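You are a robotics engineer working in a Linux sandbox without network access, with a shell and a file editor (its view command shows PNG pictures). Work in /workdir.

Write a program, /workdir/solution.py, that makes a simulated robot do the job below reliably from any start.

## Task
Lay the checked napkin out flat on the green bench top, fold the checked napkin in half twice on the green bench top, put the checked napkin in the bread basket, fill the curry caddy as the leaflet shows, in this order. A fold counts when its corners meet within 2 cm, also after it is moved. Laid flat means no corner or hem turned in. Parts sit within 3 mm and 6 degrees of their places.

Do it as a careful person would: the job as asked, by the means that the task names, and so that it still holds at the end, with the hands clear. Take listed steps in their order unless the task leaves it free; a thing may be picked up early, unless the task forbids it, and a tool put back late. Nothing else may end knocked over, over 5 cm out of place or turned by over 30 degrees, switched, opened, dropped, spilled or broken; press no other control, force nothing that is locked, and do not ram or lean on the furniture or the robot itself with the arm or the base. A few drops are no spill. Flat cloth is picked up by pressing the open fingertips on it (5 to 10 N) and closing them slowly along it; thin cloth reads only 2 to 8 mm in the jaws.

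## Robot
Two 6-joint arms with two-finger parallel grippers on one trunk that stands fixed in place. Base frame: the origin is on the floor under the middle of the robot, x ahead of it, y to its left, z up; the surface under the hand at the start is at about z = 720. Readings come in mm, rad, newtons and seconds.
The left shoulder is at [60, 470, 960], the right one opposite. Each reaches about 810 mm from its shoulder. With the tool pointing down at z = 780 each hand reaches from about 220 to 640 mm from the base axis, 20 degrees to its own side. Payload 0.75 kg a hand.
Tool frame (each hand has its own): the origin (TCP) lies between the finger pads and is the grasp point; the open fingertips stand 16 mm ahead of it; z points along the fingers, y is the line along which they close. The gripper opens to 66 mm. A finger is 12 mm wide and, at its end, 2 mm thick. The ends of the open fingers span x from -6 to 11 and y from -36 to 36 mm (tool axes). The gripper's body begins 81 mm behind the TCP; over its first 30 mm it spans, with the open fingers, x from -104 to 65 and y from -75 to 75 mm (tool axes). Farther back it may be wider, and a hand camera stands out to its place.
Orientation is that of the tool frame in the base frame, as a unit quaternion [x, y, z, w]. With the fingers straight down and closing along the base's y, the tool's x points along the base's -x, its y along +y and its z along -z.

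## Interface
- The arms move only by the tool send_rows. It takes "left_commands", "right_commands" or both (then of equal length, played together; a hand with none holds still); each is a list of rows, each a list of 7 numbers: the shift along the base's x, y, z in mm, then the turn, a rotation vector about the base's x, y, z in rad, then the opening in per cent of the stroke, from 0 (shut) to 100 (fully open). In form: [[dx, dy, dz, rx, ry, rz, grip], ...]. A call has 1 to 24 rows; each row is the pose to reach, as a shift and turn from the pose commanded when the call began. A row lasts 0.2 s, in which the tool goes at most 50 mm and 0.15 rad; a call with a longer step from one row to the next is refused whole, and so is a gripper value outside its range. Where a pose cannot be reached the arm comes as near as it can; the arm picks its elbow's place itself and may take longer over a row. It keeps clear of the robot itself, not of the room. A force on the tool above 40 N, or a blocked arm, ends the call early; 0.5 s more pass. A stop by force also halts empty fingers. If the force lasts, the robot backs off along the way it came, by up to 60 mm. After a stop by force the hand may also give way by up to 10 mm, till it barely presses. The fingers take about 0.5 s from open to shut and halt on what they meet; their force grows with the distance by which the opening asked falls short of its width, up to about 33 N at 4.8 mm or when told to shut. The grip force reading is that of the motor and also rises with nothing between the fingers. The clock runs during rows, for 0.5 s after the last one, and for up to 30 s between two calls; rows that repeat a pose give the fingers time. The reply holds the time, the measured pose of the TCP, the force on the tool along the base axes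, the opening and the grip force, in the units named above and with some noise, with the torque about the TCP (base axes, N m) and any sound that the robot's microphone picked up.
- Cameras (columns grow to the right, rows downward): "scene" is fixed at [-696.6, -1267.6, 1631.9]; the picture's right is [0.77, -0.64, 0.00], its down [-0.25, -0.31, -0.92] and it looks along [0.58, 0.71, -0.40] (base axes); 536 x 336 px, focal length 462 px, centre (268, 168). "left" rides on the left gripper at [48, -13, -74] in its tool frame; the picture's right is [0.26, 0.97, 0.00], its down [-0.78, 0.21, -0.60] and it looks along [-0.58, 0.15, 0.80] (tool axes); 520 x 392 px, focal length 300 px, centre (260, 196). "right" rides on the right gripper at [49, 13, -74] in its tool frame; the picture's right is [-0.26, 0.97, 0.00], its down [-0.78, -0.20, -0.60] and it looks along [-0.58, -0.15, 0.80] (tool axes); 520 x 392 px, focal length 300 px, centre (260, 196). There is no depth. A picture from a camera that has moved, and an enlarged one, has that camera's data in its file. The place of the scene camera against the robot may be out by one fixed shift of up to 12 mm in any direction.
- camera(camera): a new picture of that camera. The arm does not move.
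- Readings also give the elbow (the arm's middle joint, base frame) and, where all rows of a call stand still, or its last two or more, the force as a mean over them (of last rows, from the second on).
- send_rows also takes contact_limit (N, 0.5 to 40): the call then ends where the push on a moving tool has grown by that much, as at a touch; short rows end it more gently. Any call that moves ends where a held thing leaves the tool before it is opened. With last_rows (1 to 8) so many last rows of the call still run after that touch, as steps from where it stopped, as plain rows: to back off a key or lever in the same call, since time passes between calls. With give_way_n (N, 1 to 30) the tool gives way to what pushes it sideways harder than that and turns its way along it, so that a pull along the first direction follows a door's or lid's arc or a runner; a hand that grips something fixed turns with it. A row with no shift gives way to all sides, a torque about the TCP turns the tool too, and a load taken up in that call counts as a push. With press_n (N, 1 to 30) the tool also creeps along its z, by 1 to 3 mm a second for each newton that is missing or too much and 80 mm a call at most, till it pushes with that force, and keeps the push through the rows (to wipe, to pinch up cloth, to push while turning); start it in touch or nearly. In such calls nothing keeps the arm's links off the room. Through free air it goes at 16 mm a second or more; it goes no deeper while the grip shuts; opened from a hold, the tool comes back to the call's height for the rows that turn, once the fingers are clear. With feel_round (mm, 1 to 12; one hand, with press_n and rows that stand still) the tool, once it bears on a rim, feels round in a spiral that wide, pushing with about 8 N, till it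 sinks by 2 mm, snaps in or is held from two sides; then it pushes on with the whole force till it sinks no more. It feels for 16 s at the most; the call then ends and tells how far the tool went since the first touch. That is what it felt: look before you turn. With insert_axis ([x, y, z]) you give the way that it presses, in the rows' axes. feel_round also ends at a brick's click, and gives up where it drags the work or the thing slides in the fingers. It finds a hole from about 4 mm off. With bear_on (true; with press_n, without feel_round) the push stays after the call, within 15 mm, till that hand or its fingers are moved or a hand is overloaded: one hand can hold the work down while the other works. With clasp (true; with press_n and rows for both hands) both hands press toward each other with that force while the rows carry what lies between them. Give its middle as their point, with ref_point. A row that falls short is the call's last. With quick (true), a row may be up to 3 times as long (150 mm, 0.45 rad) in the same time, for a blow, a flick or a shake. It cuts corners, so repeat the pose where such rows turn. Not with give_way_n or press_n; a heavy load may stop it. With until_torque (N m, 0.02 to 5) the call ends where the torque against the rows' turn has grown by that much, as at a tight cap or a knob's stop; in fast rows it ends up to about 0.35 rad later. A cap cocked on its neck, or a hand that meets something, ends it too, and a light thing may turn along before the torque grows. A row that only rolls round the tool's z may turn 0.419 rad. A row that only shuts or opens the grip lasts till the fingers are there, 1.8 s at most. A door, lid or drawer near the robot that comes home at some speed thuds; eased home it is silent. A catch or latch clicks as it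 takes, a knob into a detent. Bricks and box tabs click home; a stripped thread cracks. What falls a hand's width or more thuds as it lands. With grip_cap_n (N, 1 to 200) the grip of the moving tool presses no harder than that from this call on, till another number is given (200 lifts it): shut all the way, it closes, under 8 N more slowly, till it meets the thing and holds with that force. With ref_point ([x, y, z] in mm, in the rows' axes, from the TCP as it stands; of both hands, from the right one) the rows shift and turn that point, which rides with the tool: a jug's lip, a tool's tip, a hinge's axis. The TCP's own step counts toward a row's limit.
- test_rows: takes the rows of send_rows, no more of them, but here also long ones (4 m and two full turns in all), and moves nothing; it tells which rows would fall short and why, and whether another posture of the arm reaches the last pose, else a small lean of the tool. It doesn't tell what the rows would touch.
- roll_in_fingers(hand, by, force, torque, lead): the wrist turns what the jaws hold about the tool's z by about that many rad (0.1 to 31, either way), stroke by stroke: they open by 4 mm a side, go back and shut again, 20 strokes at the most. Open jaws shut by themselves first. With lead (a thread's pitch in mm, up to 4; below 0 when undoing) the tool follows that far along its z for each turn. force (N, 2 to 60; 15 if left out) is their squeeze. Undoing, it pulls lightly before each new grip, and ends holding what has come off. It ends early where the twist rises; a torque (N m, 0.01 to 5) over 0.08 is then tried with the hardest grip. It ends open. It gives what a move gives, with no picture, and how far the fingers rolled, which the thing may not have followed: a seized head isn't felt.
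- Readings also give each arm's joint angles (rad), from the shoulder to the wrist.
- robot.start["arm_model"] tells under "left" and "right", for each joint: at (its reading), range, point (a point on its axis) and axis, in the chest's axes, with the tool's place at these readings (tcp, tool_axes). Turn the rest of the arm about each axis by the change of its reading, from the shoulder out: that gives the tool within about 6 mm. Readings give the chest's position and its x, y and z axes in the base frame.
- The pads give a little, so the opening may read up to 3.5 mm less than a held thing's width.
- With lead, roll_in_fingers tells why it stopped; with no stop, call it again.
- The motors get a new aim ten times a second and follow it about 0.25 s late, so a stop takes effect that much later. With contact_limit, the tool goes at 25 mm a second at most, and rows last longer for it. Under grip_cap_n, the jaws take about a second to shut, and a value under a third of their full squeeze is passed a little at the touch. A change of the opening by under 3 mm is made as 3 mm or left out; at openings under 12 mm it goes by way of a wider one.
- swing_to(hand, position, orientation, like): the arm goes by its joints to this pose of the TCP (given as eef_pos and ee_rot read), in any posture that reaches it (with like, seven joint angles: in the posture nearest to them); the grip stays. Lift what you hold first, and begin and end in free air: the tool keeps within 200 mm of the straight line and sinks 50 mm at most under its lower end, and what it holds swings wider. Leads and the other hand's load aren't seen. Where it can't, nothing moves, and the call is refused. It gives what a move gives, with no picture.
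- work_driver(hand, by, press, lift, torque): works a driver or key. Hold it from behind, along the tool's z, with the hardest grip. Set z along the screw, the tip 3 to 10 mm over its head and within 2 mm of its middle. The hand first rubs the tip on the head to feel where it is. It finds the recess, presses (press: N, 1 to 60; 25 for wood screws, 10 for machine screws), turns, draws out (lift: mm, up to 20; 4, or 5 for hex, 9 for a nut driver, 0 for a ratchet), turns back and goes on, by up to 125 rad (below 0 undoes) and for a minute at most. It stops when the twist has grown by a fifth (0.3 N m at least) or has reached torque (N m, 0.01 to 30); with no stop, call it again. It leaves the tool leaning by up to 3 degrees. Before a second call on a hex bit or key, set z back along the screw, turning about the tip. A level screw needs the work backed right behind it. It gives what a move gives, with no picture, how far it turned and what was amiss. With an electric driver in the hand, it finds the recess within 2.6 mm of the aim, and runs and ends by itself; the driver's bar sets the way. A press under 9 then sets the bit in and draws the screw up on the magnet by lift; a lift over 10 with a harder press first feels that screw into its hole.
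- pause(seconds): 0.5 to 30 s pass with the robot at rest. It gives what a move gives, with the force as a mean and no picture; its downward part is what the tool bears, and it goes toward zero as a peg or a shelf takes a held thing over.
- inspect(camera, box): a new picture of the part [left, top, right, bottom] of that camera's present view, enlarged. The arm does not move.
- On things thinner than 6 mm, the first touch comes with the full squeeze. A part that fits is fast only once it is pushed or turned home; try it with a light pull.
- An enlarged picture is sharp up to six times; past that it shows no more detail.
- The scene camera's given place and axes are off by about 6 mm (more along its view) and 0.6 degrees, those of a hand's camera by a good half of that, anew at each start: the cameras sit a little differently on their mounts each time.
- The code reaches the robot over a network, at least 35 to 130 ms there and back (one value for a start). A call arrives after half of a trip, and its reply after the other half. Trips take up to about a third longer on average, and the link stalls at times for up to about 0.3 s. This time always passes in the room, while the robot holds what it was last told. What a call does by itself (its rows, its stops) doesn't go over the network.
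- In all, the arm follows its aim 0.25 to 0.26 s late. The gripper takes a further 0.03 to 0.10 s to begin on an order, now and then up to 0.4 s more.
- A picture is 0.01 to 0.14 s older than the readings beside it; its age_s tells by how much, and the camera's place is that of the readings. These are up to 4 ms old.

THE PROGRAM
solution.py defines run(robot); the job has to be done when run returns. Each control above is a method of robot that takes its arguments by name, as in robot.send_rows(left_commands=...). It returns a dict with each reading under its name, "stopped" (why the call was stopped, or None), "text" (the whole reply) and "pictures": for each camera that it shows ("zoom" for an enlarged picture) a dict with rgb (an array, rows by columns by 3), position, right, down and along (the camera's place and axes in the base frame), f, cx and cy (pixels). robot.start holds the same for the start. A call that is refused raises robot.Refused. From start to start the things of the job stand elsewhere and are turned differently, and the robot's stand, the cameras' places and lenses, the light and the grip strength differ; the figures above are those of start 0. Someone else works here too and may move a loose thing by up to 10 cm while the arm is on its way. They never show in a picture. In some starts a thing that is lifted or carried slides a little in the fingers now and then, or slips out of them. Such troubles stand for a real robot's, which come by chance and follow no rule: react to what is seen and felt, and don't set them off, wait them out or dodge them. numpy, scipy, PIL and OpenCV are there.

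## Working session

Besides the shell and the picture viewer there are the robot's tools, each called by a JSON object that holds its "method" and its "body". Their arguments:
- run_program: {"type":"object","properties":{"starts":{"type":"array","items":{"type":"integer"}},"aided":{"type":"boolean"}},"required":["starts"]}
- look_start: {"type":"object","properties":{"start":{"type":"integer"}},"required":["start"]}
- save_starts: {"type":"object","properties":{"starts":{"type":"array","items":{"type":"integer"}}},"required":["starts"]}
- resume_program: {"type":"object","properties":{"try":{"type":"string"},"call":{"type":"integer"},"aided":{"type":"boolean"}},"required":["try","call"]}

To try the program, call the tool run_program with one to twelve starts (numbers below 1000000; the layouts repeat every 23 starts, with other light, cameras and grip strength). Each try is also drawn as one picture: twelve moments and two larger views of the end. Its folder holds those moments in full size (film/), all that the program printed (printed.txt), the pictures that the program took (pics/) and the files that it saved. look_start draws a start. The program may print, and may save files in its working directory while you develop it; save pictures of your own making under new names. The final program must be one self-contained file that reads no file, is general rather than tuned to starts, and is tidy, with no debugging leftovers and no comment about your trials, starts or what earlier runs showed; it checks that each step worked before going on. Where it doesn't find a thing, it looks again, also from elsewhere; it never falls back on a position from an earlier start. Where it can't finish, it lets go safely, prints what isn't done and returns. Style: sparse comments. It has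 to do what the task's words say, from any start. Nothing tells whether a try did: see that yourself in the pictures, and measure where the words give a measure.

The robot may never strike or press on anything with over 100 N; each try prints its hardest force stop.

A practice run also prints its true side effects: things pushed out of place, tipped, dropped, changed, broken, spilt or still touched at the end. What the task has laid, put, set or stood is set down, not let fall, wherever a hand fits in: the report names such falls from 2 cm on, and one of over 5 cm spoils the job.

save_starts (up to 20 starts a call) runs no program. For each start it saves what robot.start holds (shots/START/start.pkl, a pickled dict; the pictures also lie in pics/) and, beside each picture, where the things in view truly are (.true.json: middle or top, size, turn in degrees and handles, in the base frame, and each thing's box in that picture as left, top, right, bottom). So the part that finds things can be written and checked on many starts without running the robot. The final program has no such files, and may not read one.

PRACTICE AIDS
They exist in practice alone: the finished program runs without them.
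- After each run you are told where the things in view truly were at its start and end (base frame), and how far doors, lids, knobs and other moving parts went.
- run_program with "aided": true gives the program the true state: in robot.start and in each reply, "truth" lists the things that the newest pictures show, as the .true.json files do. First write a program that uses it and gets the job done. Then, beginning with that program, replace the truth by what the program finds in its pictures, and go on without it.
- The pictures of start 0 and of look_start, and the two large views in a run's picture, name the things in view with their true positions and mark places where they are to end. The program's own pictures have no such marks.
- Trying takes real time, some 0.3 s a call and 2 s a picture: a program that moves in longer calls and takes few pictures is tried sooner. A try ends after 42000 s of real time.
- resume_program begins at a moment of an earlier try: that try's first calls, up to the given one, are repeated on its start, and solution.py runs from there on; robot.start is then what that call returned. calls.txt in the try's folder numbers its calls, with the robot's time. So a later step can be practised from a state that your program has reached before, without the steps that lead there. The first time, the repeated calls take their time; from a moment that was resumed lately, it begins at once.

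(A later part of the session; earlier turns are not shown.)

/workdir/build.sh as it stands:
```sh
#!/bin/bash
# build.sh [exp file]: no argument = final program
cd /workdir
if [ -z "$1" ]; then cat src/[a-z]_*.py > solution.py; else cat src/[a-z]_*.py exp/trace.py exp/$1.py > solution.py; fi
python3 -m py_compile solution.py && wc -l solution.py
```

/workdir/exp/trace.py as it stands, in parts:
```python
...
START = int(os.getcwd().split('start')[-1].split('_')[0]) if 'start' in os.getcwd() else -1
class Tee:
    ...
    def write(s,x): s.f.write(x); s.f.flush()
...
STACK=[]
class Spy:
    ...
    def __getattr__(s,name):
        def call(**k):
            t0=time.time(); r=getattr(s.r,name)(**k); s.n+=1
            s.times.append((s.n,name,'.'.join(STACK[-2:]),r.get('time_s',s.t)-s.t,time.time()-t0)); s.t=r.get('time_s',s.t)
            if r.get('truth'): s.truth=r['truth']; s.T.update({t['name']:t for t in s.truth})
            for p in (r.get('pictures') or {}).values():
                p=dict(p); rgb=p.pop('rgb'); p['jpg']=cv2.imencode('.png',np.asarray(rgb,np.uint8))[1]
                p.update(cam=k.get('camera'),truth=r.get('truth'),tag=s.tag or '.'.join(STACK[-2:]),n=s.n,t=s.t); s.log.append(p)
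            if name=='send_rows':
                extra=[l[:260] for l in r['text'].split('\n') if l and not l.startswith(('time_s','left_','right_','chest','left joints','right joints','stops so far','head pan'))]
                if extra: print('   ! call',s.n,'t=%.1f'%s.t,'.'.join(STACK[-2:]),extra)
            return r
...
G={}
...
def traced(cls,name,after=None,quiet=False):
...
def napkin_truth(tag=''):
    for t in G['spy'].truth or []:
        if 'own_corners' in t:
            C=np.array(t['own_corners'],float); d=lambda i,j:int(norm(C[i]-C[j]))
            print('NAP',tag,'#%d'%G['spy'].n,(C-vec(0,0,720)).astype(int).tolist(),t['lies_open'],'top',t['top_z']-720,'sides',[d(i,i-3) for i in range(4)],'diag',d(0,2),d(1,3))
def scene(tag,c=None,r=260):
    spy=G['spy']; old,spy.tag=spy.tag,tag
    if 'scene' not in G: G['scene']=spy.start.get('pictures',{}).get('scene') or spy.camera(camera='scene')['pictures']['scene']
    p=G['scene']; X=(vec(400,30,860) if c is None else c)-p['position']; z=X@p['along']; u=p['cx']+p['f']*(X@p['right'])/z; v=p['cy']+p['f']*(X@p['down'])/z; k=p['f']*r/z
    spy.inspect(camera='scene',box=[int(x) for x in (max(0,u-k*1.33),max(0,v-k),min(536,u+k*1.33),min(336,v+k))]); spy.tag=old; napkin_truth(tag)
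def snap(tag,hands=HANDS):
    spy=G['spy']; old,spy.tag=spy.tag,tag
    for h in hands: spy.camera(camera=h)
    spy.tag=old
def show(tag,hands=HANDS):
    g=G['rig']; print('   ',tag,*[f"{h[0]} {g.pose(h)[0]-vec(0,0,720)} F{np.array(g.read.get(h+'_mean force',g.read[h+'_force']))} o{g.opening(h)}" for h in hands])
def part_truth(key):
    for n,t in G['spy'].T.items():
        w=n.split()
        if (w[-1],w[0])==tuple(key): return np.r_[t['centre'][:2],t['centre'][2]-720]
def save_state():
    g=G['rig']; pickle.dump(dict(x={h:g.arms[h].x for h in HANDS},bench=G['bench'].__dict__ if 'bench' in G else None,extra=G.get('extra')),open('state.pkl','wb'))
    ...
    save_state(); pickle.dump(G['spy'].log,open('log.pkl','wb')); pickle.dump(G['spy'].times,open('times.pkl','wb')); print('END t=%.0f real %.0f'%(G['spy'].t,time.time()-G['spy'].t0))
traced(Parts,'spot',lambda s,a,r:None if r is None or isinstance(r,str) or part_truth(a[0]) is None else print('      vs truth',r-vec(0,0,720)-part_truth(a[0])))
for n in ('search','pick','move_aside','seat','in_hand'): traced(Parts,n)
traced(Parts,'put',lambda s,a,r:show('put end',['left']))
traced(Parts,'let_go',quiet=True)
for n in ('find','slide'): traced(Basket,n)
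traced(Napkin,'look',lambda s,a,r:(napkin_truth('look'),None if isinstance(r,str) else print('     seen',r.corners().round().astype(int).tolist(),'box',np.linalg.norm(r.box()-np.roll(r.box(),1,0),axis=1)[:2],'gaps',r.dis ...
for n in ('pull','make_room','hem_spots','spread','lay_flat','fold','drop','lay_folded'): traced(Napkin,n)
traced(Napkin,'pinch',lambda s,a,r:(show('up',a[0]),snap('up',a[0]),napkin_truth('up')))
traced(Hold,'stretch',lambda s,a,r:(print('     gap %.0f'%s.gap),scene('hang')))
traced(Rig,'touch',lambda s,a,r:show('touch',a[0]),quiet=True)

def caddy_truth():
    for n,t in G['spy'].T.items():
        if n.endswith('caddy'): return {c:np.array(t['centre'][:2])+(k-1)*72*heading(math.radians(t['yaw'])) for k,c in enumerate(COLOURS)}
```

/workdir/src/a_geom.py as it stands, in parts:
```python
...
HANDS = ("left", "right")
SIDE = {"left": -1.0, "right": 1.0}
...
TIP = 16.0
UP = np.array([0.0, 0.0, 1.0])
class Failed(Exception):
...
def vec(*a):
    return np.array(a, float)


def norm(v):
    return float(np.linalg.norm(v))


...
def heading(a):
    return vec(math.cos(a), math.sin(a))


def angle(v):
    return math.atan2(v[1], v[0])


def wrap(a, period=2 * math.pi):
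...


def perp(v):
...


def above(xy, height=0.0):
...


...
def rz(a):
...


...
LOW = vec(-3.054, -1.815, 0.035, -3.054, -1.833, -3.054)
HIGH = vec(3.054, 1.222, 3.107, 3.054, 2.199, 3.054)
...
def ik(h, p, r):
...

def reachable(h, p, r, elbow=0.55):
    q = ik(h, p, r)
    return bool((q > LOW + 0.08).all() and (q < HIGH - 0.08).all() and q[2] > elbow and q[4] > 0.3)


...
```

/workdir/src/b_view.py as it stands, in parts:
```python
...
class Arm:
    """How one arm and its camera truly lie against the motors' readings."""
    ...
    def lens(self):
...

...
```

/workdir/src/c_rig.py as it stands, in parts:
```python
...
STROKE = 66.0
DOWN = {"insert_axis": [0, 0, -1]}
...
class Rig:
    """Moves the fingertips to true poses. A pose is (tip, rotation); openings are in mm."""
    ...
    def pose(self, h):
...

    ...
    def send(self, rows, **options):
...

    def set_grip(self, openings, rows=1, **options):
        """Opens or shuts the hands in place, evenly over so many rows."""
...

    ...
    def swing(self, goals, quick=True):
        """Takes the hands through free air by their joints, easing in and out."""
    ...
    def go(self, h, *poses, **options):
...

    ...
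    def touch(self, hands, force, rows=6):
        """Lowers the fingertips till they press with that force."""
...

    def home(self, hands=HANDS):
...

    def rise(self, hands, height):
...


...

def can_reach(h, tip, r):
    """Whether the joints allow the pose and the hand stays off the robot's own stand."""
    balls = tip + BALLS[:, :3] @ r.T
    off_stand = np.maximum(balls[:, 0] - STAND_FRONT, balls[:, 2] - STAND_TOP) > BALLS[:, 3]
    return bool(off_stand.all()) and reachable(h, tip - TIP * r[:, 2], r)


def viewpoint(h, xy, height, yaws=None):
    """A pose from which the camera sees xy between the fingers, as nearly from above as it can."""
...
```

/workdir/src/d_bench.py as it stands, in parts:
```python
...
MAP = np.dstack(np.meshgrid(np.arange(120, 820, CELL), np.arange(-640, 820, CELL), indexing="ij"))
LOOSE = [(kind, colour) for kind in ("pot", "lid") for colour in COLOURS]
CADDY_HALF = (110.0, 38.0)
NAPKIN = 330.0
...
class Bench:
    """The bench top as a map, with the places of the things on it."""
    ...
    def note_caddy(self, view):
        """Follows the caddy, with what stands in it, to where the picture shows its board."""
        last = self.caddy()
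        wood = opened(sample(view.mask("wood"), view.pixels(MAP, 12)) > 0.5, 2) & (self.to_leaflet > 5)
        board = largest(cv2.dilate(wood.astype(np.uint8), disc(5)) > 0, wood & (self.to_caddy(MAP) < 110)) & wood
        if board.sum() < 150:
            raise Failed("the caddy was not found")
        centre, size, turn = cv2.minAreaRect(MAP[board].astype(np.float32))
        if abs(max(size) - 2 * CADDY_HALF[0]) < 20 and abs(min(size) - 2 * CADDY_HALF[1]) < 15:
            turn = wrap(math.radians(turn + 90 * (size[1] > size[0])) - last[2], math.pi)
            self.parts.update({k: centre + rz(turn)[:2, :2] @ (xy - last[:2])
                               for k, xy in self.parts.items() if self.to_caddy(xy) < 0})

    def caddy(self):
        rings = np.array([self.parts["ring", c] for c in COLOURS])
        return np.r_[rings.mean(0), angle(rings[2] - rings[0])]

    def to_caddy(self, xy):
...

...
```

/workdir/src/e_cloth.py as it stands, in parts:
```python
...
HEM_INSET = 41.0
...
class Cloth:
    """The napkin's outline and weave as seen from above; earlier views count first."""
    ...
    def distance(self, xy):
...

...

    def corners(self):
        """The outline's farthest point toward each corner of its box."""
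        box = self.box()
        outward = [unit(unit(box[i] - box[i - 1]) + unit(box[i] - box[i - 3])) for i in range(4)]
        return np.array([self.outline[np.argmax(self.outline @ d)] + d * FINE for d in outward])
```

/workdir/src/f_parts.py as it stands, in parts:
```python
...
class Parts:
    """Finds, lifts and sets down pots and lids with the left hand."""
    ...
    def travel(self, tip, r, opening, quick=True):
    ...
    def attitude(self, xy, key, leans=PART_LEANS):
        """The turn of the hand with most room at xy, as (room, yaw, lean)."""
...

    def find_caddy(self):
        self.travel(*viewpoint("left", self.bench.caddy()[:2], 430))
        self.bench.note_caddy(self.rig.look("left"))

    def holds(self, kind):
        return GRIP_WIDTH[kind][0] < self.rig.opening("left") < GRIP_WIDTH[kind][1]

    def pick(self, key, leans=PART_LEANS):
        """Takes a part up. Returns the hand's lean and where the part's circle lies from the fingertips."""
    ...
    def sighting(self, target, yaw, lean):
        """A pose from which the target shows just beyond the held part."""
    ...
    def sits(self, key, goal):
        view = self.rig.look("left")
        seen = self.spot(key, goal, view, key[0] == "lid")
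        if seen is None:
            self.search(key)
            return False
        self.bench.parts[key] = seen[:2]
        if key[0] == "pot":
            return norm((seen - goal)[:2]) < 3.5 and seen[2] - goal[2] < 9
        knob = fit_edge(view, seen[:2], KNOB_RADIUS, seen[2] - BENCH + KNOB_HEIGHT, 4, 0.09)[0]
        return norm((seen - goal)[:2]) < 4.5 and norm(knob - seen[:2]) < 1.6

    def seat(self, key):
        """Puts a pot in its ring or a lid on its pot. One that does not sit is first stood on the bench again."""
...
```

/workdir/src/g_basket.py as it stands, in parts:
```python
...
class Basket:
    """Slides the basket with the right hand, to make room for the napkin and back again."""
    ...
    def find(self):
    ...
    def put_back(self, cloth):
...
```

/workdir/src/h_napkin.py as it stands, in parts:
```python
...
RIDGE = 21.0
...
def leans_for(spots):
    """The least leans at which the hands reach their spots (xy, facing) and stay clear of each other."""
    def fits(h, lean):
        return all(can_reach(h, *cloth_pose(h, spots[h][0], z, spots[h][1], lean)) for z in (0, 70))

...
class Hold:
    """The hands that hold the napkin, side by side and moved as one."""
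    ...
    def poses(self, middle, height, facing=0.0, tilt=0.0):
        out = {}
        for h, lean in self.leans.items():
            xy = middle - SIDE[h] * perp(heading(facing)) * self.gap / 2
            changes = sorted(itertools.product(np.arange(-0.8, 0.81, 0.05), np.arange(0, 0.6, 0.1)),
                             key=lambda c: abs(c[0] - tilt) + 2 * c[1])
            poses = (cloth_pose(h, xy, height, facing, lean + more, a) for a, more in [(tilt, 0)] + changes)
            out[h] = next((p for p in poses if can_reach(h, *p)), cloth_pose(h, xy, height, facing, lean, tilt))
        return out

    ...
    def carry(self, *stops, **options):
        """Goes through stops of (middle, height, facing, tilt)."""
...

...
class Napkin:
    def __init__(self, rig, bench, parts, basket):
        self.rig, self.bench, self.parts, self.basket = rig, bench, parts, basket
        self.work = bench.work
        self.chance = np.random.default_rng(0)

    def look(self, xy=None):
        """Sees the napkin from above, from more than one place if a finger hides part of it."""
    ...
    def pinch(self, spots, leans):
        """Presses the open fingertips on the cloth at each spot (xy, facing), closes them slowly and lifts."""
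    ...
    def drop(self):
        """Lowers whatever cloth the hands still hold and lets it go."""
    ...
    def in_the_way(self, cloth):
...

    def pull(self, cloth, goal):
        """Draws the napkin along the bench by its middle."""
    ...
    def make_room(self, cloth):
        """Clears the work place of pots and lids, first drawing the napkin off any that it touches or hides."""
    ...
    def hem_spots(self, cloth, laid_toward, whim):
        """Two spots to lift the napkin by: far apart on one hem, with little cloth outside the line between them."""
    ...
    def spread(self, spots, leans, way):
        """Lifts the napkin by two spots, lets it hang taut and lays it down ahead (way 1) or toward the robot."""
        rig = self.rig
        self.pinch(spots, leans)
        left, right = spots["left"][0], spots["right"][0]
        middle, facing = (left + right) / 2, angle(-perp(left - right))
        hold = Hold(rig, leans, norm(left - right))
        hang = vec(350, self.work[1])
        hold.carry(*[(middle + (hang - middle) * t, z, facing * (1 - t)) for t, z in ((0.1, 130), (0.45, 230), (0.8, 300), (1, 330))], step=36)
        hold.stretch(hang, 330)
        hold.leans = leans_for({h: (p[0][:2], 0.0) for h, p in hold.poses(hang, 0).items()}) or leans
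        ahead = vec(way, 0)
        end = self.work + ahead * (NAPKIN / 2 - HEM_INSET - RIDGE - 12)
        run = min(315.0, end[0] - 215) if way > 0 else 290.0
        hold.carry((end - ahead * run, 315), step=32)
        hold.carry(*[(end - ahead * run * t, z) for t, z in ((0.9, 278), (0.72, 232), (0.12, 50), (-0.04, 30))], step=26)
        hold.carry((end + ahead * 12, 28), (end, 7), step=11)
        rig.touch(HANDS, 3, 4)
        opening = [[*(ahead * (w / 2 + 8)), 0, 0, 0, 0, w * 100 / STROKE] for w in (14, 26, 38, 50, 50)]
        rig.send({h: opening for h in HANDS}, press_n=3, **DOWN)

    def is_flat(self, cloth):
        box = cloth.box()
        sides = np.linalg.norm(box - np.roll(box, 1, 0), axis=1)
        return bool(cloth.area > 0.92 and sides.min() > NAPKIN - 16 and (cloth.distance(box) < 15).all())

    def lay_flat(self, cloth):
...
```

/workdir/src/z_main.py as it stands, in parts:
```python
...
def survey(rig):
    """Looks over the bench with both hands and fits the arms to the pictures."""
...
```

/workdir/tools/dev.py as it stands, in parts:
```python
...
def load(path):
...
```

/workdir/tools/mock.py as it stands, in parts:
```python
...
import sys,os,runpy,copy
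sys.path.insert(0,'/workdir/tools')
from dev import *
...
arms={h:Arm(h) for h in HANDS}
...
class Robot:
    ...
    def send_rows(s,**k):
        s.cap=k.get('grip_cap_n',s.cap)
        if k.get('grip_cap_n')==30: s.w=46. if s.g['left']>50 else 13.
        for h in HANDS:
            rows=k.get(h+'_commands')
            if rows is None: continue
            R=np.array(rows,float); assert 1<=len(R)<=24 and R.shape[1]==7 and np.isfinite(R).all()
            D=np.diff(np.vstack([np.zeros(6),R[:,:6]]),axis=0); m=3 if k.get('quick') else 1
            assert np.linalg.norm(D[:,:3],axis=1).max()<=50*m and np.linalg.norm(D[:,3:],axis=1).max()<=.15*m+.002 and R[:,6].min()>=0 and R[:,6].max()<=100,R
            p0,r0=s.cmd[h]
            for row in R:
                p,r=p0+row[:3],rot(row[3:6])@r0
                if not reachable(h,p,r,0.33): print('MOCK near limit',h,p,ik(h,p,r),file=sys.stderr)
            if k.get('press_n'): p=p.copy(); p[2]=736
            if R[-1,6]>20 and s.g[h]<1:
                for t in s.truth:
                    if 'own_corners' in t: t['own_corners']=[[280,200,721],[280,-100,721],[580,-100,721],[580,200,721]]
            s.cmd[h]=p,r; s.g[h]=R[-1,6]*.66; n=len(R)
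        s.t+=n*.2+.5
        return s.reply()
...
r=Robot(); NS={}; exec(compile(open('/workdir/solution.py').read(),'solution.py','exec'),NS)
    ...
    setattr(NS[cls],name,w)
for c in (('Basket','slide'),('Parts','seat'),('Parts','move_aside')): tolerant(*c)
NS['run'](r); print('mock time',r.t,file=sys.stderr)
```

```bash
cd /workdir && cat > tools/sub.py <<'E'
def sub(name,old,new,n=1):
    path=name if name.startswith('/') else '/workdir/src/'+name
    s=open(path).read(); assert old in s,(path,old); open(path,'w').write(s.replace(old,new) if n==0 else s.replace(old,new,n))
def between(name,a,b,new):
    path=name if name.startswith('/') else '/workdir/src/'+name
    s=open(path).read(); i=s.index(a); j=len(s) if b is None else s.index(b,i); open(path,'w').write(s[:i]+new+s[j:])
E
python3 - <<'E'
import sys; sys.path.insert(0,'/workdir/tools')
from sub import *
between('d_bench.py','        if board.sum() < 150:','    def caddy(self)','''        if board.sum() < 150:
            return False
        centre, size, turn = cv2.minAreaRect(MAP[board].astype(np.float32))
        if abs(max(size) - 2 * CADDY_HALF[0]) > 20 or abs(min(size) - 2 * CADDY_HALF[1]) > 15:
            return False
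        turn = wrap(math.radians(turn + 90 * (size[1] > size[0])) - last[2], math.pi)
        self.parts.update({k: centre + rz(turn)[:2, :2] @ (xy - last[:2])
                           for k, xy in self.parts.items() if self.to_caddy(xy) < 0})
        return True

''')
between('f_parts.py','    def find_caddy','    def holds','''    def find_caddy(self):
        for shift in ((0, 0), (0, 90), (0, -90), (-90, 0)):
            self.travel(*viewpoint("left", self.bench.caddy()[:2] + shift, 430))
            if self.bench.note_caddy(self.rig.look("left")):
                return
        raise Failed("the caddy was not found")

''')
sub('f_parts.py','norm((seen - goal)[:2]) < 4.5 and norm(knob - seen[:2]) < 1.6','norm((seen - goal)[:2]) < 4 and seen[2] - goal[2] < 4 and norm(knob - seen[:2]) < 1.6')
between('h_napkin.py','''        hold.carry((end + ahead * 12, 28), (end, 7), step=11)''','    def is_flat','''        hold.carry((end + ahead * 12, 28), (end, 7), step=11)
        self.smooth_out(HANDS, ahead)

    def smooth_out(self, hands, ahead):
        """Opens the fingers while they press lightly, so that the flap beyond the pinch is laid out ahead."""
        self.rig.touch(hands, 3, 4)
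        opening = [[*(ahead * (w / 2 + 8)), 0, 0, 0, 0, w * 100 / STROKE] for w in (14, 26, 38, 50, 50)]
        self.rig.send({h: opening for h in hands}, press_n=3, **DOWN)

''')
between('h_napkin.py','    def is_flat',None,'''    def unfold(self, cloth, turn):
        if self.in_the_way(cloth):
            cloth = self.make_room(cloth)
        plan = self.hem_spots(cloth, self.laid_toward, min(0.08 * turn, 0.5))
        if plan:
            self.spread(*plan)
            self.laid_toward = plan[2]
        else:
            self.pull(cloth, self.work)

    # ------------------------------------------------------------ folding

    def lay_folded(self, hold, end, facing, way):
        """Lays down the halves that hang from the jaws, drawing the fold along `way` to its end, and lets go."""
        rig, back = self.rig, -way * heading(facing)
        hold.carry((end + back * 165, 162, facing, -0.1 * way), step=26)
        hold.carry(*[(end + back * d, z, facing, -tilt * way) for d, z, tilt in
                     ((150, 148, 0.15), (115, 122, 0.25), (22, 32, 0.45), (0, 12, 0.5))], step=20)
        rig.set_grip({h: 22 for h in hold.leans})
        poses = {h: rig.pose(h) for h in hold.leans}
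        rig.move({h: [(p - 35 * r[:, 2], r), (p - 35 * r[:, 2] + 60 * UP, r)] for h, (p, r) in poses.items()}, step=22)

    def take(self, spots, gap=0.0):
        leans = leans_for(spots)
        if leans is None:
            raise Slipped
        self.pinch(spots, leans)
        return Hold(self.rig, leans, gap)

    def first_fold(self, cloth):
        """Lifts the napkin along its middle line, so that the halves hang together, and lays it down."""
        middle, facing, gap = cloth.corners().mean(0), wrap(cloth.turn(), math.pi / 2), 240.0
        hold = self.take({h: (middle - SIDE[h] * perp(heading(facing)) * gap / 2, facing) for h in HANDS}, gap)
        end = vec(max(335, self.bench.front + 60), self.work[1])
        hold.carry((middle, 110, facing), (middle, 175, facing), ((middle + end + vec(165, 0)) / 2, 175, facing / 2), step=24)
        self.lay_folded(hold, end, 0.0, -1)

    def second_fold(self, cloth):
        middle, facing = cloth.corners().mean(0), wrap(cloth.turn() + math.pi / 2, math.pi) - math.pi / 2
        self.rig.home(["left"])
        hold = self.take({"right": (middle, facing)})
        hold.carry((middle, 110, facing), (middle, 175, facing), step=24)
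        self.lay_folded(hold, vec(self.work[0], self.work[1] - 115), -math.pi / 2, 1)

    def fold_twice(self, cloth):
        was_flat = False
        for turn in range(20):
            was_flat = was_flat or cloth.is_flat()
            try:
                if cloth.is_flat():
                    self.first_fold(cloth)
                elif was_flat and cloth.is_folded(NAPKIN):
                    self.second_fold(cloth)
                elif was_flat and cloth.is_folded(NAPKIN / 2):
                    return cloth
                else:
                    self.unfold(cloth, turn)
            except Slipped:
                self.drop()
            cloth = self.look()
        raise Failed("the napkin is not folded" if was_flat else "the napkin does not lie flat")

    def stow(self, cloth):
        """Takes the folded napkin near its second fold and lays it in the basket."""
        rig, basket = self.rig, self.basket.find()
        facing = wrap(cloth.turn(), math.pi / 2) - math.pi / 2
        out = heading(facing)
        middle = cloth.corners().mean(0)
        xy = middle + out * ((cloth.outline - middle) @ out).max() - out * HEM_INSET
        hold = self.take({"right": (xy, facing)})
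        hold.carry((xy - 30 * out, 85, facing), (xy - 70 * out, 140, facing), (xy - 70 * out, 175, facing), step=22)
        facing = wrap(basket[2], math.pi / 2) - math.pi / 2
        ahead = heading(facing)
        end = basket[:2] + ahead * (NAPKIN / 4 - HEM_INSET - RIDGE - 4)
        hold.leans = leans_for({"right": (end, facing)}) or hold.leans
        hold.carry((end - ahead * 95, 175, facing), step=22)
        hold.carry(*[(end - ahead * d, z, facing) for d, z in ((95, 125), (80, 100), (15, 38), (0, 12))], step=18)
        self.smooth_out(["right"], ahead)
        rig.rise(["right"], 125)
''')
sub('h_napkin.py','''        self.chance = np.random.default_rng(0)''','''        self.chance = np.random.default_rng(0)
        self.laid_toward = 0''')
sub('e_cloth.py','''    def corners(self):''','''    def sides(self):
        box = self.box()
        return sorted([box[1] - box[0], box[2] - box[1]], key=norm)

    def turn(self):
        return angle(self.sides()[1])

    def is_flat(self):
        return bool(self.area > 0.92 and norm(self.sides()[0]) > NAPKIN - 16 and (self.distance(self.box()) < 15).all())

    def is_folded(self, length):
        """Whether the layers lie on each other as a rectangle that long and half a napkin wide."""
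        wide, long = map(norm, self.sides())
        return bool(NAPKIN / 2 - 22 < wide < NAPKIN / 2 + 10 and length - 22 < long < length + 14
                    and (self.distance(self.box()) < 20).all())

    def corners(self):''')
T='/workdir/exp/trace.py'
between(T,"traced(Parts,'spot'",'def caddy_truth','''traced(Parts,'spot',lambda s,a,r:None if r is None or isinstance(r,str) or part_truth(a[0]) is None else print('      vs truth',r-vec(0,0,720)-part_truth(a[0])))
for n in ('search','pick','move_aside','seat','aim','sits','park','find_caddy','set_down'): traced(Parts,n)
for n in ('find','slide'): traced(Basket,n)
traced(Napkin,'look',lambda s,a,r:(napkin_truth('look'),None if isinstance(r,str) else print('     seen',r.corners().round().astype(int).tolist(),'box',np.linalg.norm(r.sides(),axis=1),'gaps',r.distance(r.box()))))
for n in ('pull','make_room','hem_spots','spread','first_fold','second_fold','stow','drop','lay_folded'): traced(Napkin,n)
traced(Napkin,'pinch',lambda s,a,r:(show('up',a[0]),snap('up',a[0]),napkin_truth('up')))
traced(Hold,'stretch',lambda s,a,r:(print('     gap %.0f'%s.gap),scene('hang')))
traced(Rig,'touch',lambda s,a,r:show('touch',a[0]),quiet=True)
class TimeUp(Exception): pass
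''')
sub(T,"            t0=time.time(); r=","            if s.t>G.get('limit',1e9): G['limit']=1e9; raise TimeUp\n            t0=time.time(); r=")
E
cat > exp/t3.py <<'E'
_glide=Rig.glide
def glide(self,h,tip,r,heights):
    _glide(self,h,tip,r,heights); print('     GLIDE err',self.pose(h)[0]-tip); G['tip']=tip
    if len(heights)>2:
        snap('hover',['left']); key=G['key']; t=part_truth(key); under=caddy_truth()[key[1]] if key[0]=='pot' else part_truth(('pot',key[1]))[:2]
        print('     TRUE hover',key,'tool',(np.r_[t[:2]-under,0]@r)[:2],'z',t[2],'tip',tip-vec(0,0,720))
Rig.glide=glide
_lay=Napkin.lay_folded
def lay(self,hold,*a):
    scene('hang2'); _lay(self,hold,*a)
Napkin.lay_folded=lay
_move=Rig.move
def move(self,goals,*a,**k):
    if STACK[-1:]==['pinch'] and 'fold' in ''.join(STACK) and len(next(iter(goals.values())))==3: snap('near',list(goals))
    return _move(self,goals,*a,**k)
Rig.move=move
def body(rig):
    G['bench']=bench=survey(rig); print('survey t=%.0f'%G['spy'].t,len(bench.parts),bench.front,bench.work,bench.basket); save_state()
    parts=Parts(rig,bench); basket=Basket(rig,bench); nap=Napkin(rig,bench,parts,basket)
    if START in (2,4,7,9):
        G['limit']=420; rig.home()
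        for key in LOOSE: G['key']=key; parts.seat(key)
        rig.home(); return
    G['limit']=270
    cloth=nap.look(); basket.make_room(nap.work,cloth); cloth=nap.make_room(cloth); save_state()
    cloth=nap.fold_twice(cloth); G['limit']=1e9
    basket.put_back(cloth); nap.stow(cloth); rig.swing({'right':viewpoint('right',bench.basket[:2],400)}); snap('end',['right']); napkin_truth('end')
E
cat > exp/m1.py <<'E'
def body(rig):
    G['bench']=bench=survey(rig)
    parts=Parts(rig,bench); basket=Basket(rig,bench); nap=Napkin(rig,bench,parts,basket)
    cloth=nap.look(); nap.unfold(cloth,0)
    def fake(c,a,b):
        k=Cloth.__new__(Cloth); k.outline=np.array([c+(i*a/2,j*b/2) for i in(-1,1) for j in(-1,1)]); return k
    w=bench.work
    nap.first_fold(fake(w,330,330)); print('f1',file=sys.stderr)
    nap.second_fold(fake(vec(418,w[1]),165,330)); print('f2',file=sys.stderr)
    nap.stow(fake(w-(0,40),165,165))
E
./build.sh m1; for s in 1 6; do python3 tools/mock.py $s 2>&1 | tail -12; grep -A22 Traceback /tmp/mock_start$s/log.txt | tail; grep -E "pinch|fold|stow" /tmp/mock_start$s/log.txt | cut -c1-200; done
```

```text
1640 solution.py
EXCEPTION
Traceback (most recent call last):
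  File "/workdir/tools/mock.py", line 67, in <module>
    NS['run'](r); print('mock time',r.t,file=sys.stderr)
    ~~~~~~~~~^^^
  File "solution.py", line 1618, in run
    save_state(); pickle.dump(G['spy'].log,open('log.pkl','wb')); pickle.dump(G['spy'].times,open('times.pkl','wb')); print('END t=%.0f real %.0f'%(G['spy'].t,time.time()-G['spy'].t0))
    ~~~~~~~~~~^^
  File "solution.py", line 1608, in save_state
    g=G['rig']; pickle.dump(dict(x={h:g.arms[h].x for h in HANDS},bench=G['bench'].__dict__ if 'bench' in G else None,extra=G.get('extra')),open('state.pkl','wb'))
                ~~~~~~~~~~~^^^^^^^^^^^^^^^^^^^^^^^^^^^^^^^^^^^^^^^^^^^^^^^^^^^^^^^^^^^^^^^^^^^^^^^^^^^^^^^^^^^^^^^^^^^^^^^^^^^^^^^^^^^^^^^^^^^^^^^^^^^^^^^^^^^^^^^^
_pickle.PicklingError: Can't pickle <class 'Cloth'>: attribute lookup Cloth on builtins failed
  File "solution.py", line 1583, in w
    if not quiet: print(' '*len(STACK)+f'{name} #{n0}-{spy.n} t={spy.t:.0f}',brief(a)[:150],'->',brief(r)[:200])
                                                                             ~~~~~^^^
  File "solution.py", line 1573, in brief
    if isinstance(x,(tuple,list)): return '('+' '.join(map(brief,x))+')'
                                              ~~~~~~~~^^^^^^^^^^^^^^
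  File "solution.py", line 1571, in brief
    if isinstance(x,Cloth): return 'Cloth(%.2f)'%x.area
                                                 ^^^^^^
AttributeError: 'Cloth' object has no attribute 'area'
  pinch #273-279 t=242 ({left:([584.3 160.4] -1.10) right:([435.5  -1. ] -0.74)} {left:-0.30 right:0.35}) -> None
  pinch #290-296 t=266 ({left:([425. 140.] 0.00) right:([ 425. -100.] 0.00)} {left:-0.00 right:-0.00}) -> None
  lay_folded #299-303 t=275 (_ [335.  20.] 0.00 -1) -> None
    nap.first_fold(fake(w,330,330)); print('f1',file=sys.stderr)
EXCEPTION
Traceback (most recent call last):
  File "/workdir/tools/mock.py", line 67, in <module>
    NS['run'](r); print('mock time',r.t,file=sys.stderr)
    ~~~~~~~~~^^^
  File "solution.py", line 1618, in run
    save_state(); pickle.dump(G['spy'].log,open('log.pkl','wb')); pickle.dump(G['spy'].times,open('times.pkl','wb')); print('END t=%.0f real %.0f'%(G['spy'].t,time.time()-G['spy'].t0))
    ~~~~~~~~~~^^
  File "solution.py", line 1608, in save_state
    g=G['rig']; pickle.dump(dict(x={h:g.arms[h].x for h in HANDS},bench=G['bench'].__dict__ if 'bench' in G else None,extra=G.get('extra')),open('state.pkl','wb'))
                ~~~~~~~~~~~^^^^^^^^^^^^^^^^^^^^^^^^^^^^^^^^^^^^^^^^^^^^^^^^^^^^^^^^^^^^^^^^^^^^^^^^^^^^^^^^^^^^^^^^^^^^^^^^^^^^^^^^^^^^^^^^^^^^^^^^^^^^^^^^^^^^^^^^
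_pickle.PicklingError: Can't pickle <class 'Cloth'>: attribute lookup Cloth on builtins failed
  File "solution.py", line 1583, in w
    if not quiet: print(' '*len(STACK)+f'{name} #{n0}-{spy.n} t={spy.t:.0f}',brief(a)[:150],'->',brief(r)[:200])
                                                                             ~~~~~^^^
  File "solution.py", line 1573, in brief
    if isinstance(x,(tuple,list)): return '('+' '.join(map(brief,x))+')'
                                              ~~~~~~~~^^^^^^^^^^^^^^
  File "solution.py", line 1571, in brief
    if isinstance(x,Cloth): return 'Cloth(%.2f)'%x.area
                                                 ^^^^^^
AttributeError: 'Cloth' object has no attribute 'area'
  pinch #138-144 t=128 ({left:([516.9 133.5] -1.85) right:([346.7  60.1] -1.30)} {left:0.05 right:0.45}) -> None
  pinch #155-161 t=154 ({left:([380. 140.] 0.00) right:([ 380. -100.] 0.00)} {left:-0.00 right:-0.00}) -> None
  lay_folded #164-168 t=163 (_ [335.  20.] 0.00 -1) -> None
    nap.first_fold(fake(w,330,330)); print('f1',file=sys.stderr)
```

```bash
cd /workdir && python3 - <<'E'
import sys; sys.path.insert(0,'/workdir/tools')
from sub import *
sub('/workdir/exp/trace.py',"bench=G['bench'].__dict__ if","bench=dict(G['bench'].__dict__,cloth=None) if")
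sub('/workdir/exp/m1.py',"k.outline=","k.area=1.; k.outline=")
sub('h_napkin.py','        self.rig.home(["left"])\n        hold = self.take({"right": (middle','        hold = self.take({"right": (middle')
sub('/workdir/tools/mock.py',"('Parts','move_aside'))","('Parts','move_aside'))[:3]")
sub('/workdir/exp/m1.py',"nap.unfold(cloth,0)","nap.make_room=lambda c:c; nap.unfold(cloth,0)")
E
./build.sh m1; for s in 1 6; do python3 tools/mock.py $s 2>&1 | tail -12; grep -A22 Traceback /tmp/mock_start$s/log.txt | tail; grep -E "pinch|fold|stow" /tmp/mock_start$s/log.txt | cut -c1-200; done; ./build.sh t3;  python3 tools/mock.py 4 2>&1 | tail -3; grep -A22 Traceback /tmp/mock_start4/log.txt | tail -5; grep -cE "TRUE" /tmp/mock_start4/log.txt;  grep -E "aim|sits|park" /tmp/mock_start4/log.txt | head -8 | cut -c1-200
```

```text
1639 solution.py
MOCK near limit left [558.3 123.7 733.4] [ 0.7  1.2  0.8 -0.3  1.1 -1.7]
MOCK near limit left [558.3 123.7 733.4] [ 0.7  1.2  0.8 -0.3  1.1 -1.7]
MOCK near limit left [558.3 123.7 733.4] [ 0.7  1.2  0.8 -0.3  1.1 -1.7]
MOCK near limit left [558.3 123.7 736. ] [ 0.7  1.2  0.8 -0.3  1.1 -1.7]
MOCK near limit left [558.3 123.7 736. ] [ 0.7  1.2  0.8 -0.3  1.1 -1.7]
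MOCK near limit left [558.3 123.7 736. ] [ 0.7  1.2  0.8 -0.3  1.1 -1.7]
MOCK near limit left [558.3 123.7 736. ] [ 0.7  1.2  0.8 -0.3  1.1 -1.7]
MOCK near limit left [558.3 123.7 736. ] [ 0.7  1.2  0.8 -0.3  1.1 -1.7]
f1
MOCK near limit right [418.6 -92.5 760.6] [ 0.7  0.7  1.8  1.   0.2 -0.2]
f2
mock time 96.39999999999998
  pinch #23-29 t=25 ({left:([564.8 145.1] -0.96) right:([432.9  -3.9] -0.90)} {left:-0.30 right:0.45}) -> None
  pinch #40-46 t=50 ({left:([425. 140.] 0.00) right:([ 425. -100.] 0.00)} {left:-0.00 right:-0.00}) -> None
  lay_folded #49-53 t=58 (_ [335.  20.] 0.00 -1) -> None
 first_fold #40-53 t=58 (Cloth(1.00)) -> None
  pinch #53-59 t=67 ({right:([418.  20.] -1.57)} {right:0.25}) -> None
  lay_folded #61-65 t=74 (_ [425. -95.] -1.57 1) -> None
 second_fold #53-65 t=74 (Cloth(1.00)) -> None
  pinch #67-73 t=85 ({right:([425.  -61.5] -1.57)} {right:-0.00}) -> None
 stow #65-80 t=96 (Cloth(1.00)) -> None
MOCK near limit left [506.5 113.6 848. ] [ 0.7  0.8  1.1 -0.   1.1  3. ]
MOCK near limit left [508.4 117.5 837.7] [ 0.7  0.8  1.  -0.1  1.2  3.1]
MOCK near limit left [512.1 123.9 827.4] [ 0.7  0.9  1.  -0.1  1.2 -3.1]
f1
MOCK near limit right [382.8 -81.6 764.8] [0.9 0.6 1.8 0.1 0.3 0.9]
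MOCK near limit right [386.2 -90.8 763.9] [0.8 0.6 1.9 0.6 0.2 0.4]
MOCK near limit right [ 382.2 -103.5  748.2] [ 0.8  0.6  2.   1.6  0.2 -0.7]
MOCK near limit right [ 375.3 -131.5  793.2] [ 0.7  0.5  2.1  1.9  0.3 -1. ]
MOCK near limit right [ 375.6 -131.4  813.3] [ 0.7  0.4  2.1  1.7  0.3 -0.8]
MOCK near limit right [ 378.6 -129.   836.2] [ 0.7  0.3  2.1  1.5  0.3 -0.5]
f2
mock time 96.79999999999997
  pinch #23-29 t=24 ({left:([514.9 135. ] -1.85) right:([344.9  60.5] -1.40)} {left:0.05 right:0.45}) -> None
  pinch #40-46 t=49 ({left:([380. 140.] 0.00) right:([ 380. -100.] 0.00)} {left:-0.00 right:-0.00}) -> None
  lay_folded #49-53 t=58 (_ [335.  20.] 0.00 -1) -> None
 first_fold #40-53 t=58 (Cloth(1.00)) -> None
  pinch #53-59 t=66 ({right:([418.  20.] -1.57)} {right:0.25}) -> None
  lay_folded #61-65 t=75 (_ [380. -95.] -1.57 1) -> None
 second_fold #53-65 t=75 (Cloth(1.00)) -> None
  pinch #67-73 t=85 ({right:([380.  -61.5] -1.57)} {right:-0.00}) -> None
 stow #65-80 t=97 (Cloth(1.00)) -> None
1656 solution.py
EXCEPTION
mock time 420.19999999999885
           ~^^^^^^^^^^^^^
  File "solution.py", line 1049, in park
    self.set_down(key, tip, r)
    ~~~~~~~~~~~~~^^^^^^^^^^^^^
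  File "solution.py", line 1580, in w
0
  aim #31-33 t=22 ((pot yellow) (ring yellow) 0 [ -4.    0.  -24.4]) -> None
  park #33-39 t=30 ((pot yellow) 0 [ -4.    0.  -24.4]) -> True
  aim #52-54 t=44 ((pot yellow) (ring yellow) 0 [ -4.   -0.  -24.4]) -> None
  park #54-60 t=52 ((pot yellow) 0 [ -4.   -0.  -24.4]) -> True
  aim #73-75 t=66 ((pot yellow) (ring yellow) 0 [ -4.   -0.  -24.4]) -> None
  park #75-81 t=73 ((pot yellow) 0 [ -4.   -0.  -24.4]) -> True
  aim #94-96 t=87 ((pot yellow) (ring yellow) 0 [ -4.   -0.  -24.4]) -> None
  park #96-102 t=95 ((pot yellow) 0 [ -4.   -0.  -24.4]) -> True
```

```bash
cd /workdir && python3 - <<'E'
import sys; sys.path.insert(0,'/workdir/tools')
from sub import *
sub('a_geom.py','''def reachable(h, p, r, elbow=0.55):
    q = ik(h, p, r)
    return bool((q > LOW + 0.08).all() and (q < HIGH - 0.08).all() and q[2] > elbow and q[4] > 0.3)''','''def reachable(h, p, r, spare=0.0):
    """Whether the pose is within the joints' ranges, with neither elbow nor wrist stretched straight."""
    q = ik(h, p, r)
    inside = (q > LOW + 0.08).all() and (q < HIGH - 0.08).all() and abs(q[5]) < 2.95 - 2 * spare
    return bool(inside and q[2] > 0.55 and q[4] > 0.3 + spare)''')
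sub('c_rig.py','def can_reach(h, tip, r):','def can_reach(h, tip, r, spare=0.0):')
sub('c_rig.py','reachable(h, tip - TIP * r[:, 2], r)','reachable(h, tip - TIP * r[:, 2], r, spare)')
sub('h_napkin.py','spots[h][1], lean)) for z in (0, 70))','spots[h][1], lean), 0.15) for z in (0, 70))')
sub('h_napkin.py','if can_reach(h, *p)), cloth_pose','if can_reach(h, *p, 0.12)), cloth_pose')
sub('h_napkin.py','((150, 148, 0.15), (115, 122, 0.25), (22, 32, 0.45), (0, 12, 0.5))','((150, 148, 0.15), (115, 122, 0.2), (22, 32, 0.35), (0, 12, 0.4))')
sub('h_napkin.py','[(p - 35 * r[:, 2], r), (p - 35 * r[:, 2] + 60 * UP, r)]','[(p - 28 * r[:, 2], r), (p - 28 * r[:, 2] + 70 * UP, r)]')
sub('/workdir/tools/mock.py','if not reachable(h,p,r,0.33):','q=ik(h,p,r)\n                if (q<LOW+.02).any() or (q>HIGH-.02).any() or q[2]<.33 or q[4]<.2:')
E
./build.sh m1; for s in 1 6; do python3 tools/mock.py $s 2>&1 | tail -12; done; python3 - <<'E'
import sys; sys.path.insert(0,'/workdir/tools')
from dev import *
for s in (2,4,7,9,10,1):
    S=pickle.load(open(f'/workdir/runs/018_start{s}/state.pkl','rb')); b=Bench.__new__(Bench); b.__dict__=S['bench']; b.cloth=None
    class R: arms={'left':Arm('left')}
    P=Parts(R,b); out=[]
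    for key in LOOSE:
        under=('ring',key[1]); t=above(b.parts[under],24 if key[0]=='pot' else 54); leans=[a for a in PART_LEANS if P.attitude(t[:2],key,(a,))]
        best=P.attitude(t[:2],key,leans[:1]); p=P.sighting(t,*best[1:])
        if p is None: out.append((len(leans),None)); continue
        tip,r=p; sh,tu=R.arms['left'].lens(); c=(t-(tip-TIP*r[:,2]+r@sh))@(r@tu); out.append((len(leans),leans[0],round(math.acos(-r[2,2]),2),int(tip[2]-720),(c[:2]/c[2]*300+(260,196)).astype(int).tolist()))
    print(s,out)
E
```

```text
1641 solution.py
MOCK near limit left [551.4  99.4 944.6] [ 0.7  1.1  0.2 -0.   1.7 -0.2]
MOCK near limit left [552.8 101.3 940.7] [0.6 1.1 0.2 0.1 1.7 0.2]
MOCK near limit left [555.  114.4 861.8] [ 0.7  0.7  1.3 -0.2  0.7  3.1]
MOCK near limit left [554.4 114.2 855.6] [ 0.7  0.7  1.3 -0.3  0.7 -3. ]
f1
f2
mock time 96.4
f1
f2
mock time 95.79999999999998
2 [(8, 0, 0.0, 135, [260, 28]), (8, 0, 0.0, 135, [260, 28]), (8, 0, 0.0, 135, [259, 28]), (8, 0, 0.0, 135, [260, 28]), (8, 0, 0.0, 135, [260, 28]), (8, 0, 0.0, 135, [259, 28])]
4 [(8, 0, 0.0, 135, [259, 28]), (8, 0, 0.0, 135, [259, 28]), (8, 0, 0.0, 135, [259, 28]), (8, 0, 0.0, 135, [259, 28]), (8, 0, 0.0, 135, [260, 28]), (8, 0, 0.0, 135, [260, 28])]
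7 [(8, 0, 0.1, 135, [259, 28]), (8, 0, 0.0, 135, [259, 28]), (8, 0, 0.0, 135, [259, 28]), (8, 0, 0.1, 135, [260, 28]), (8, 0, 0.0, 135, [259, 28]), (8, 0, 0.0, 135, [260, 28])]
9 [(8, 0, 0.0, 135, [260, 28]), (8, 0, 0.0, 135, [260, 28]), (8, 0, 0.0, 135, [260, 28]), (8, 0, 0.0, 135, [259, 28]), (8, 0, 0.0, 135, [260, 28]), (8, 0, 0.0, 135, [259, 28])]
10 [(8, 0, 0.0, 135, [260, 28]), (8, 0, 0.0, 135, [259, 28]), (8, 0, 0.0, 135, [260, 28]), (8, 0, 0.0, 135, [259, 28]), (8, 0, 0.0, 135, [259, 28]), (8, 0, 0.0, 135, [260, 28])]
1 [(8, 0, 0.0, 135, [259, 28]), (8, 0, 0.0, 135, [259, 28]), (8, 0, 0.0, 135, [259, 28]), (8, 0, 0.0, 135, [259, 28]), (8, 0, 0.0, 135, [259, 28]), (8, 0, 0.0, 135, [260, 28])]
```

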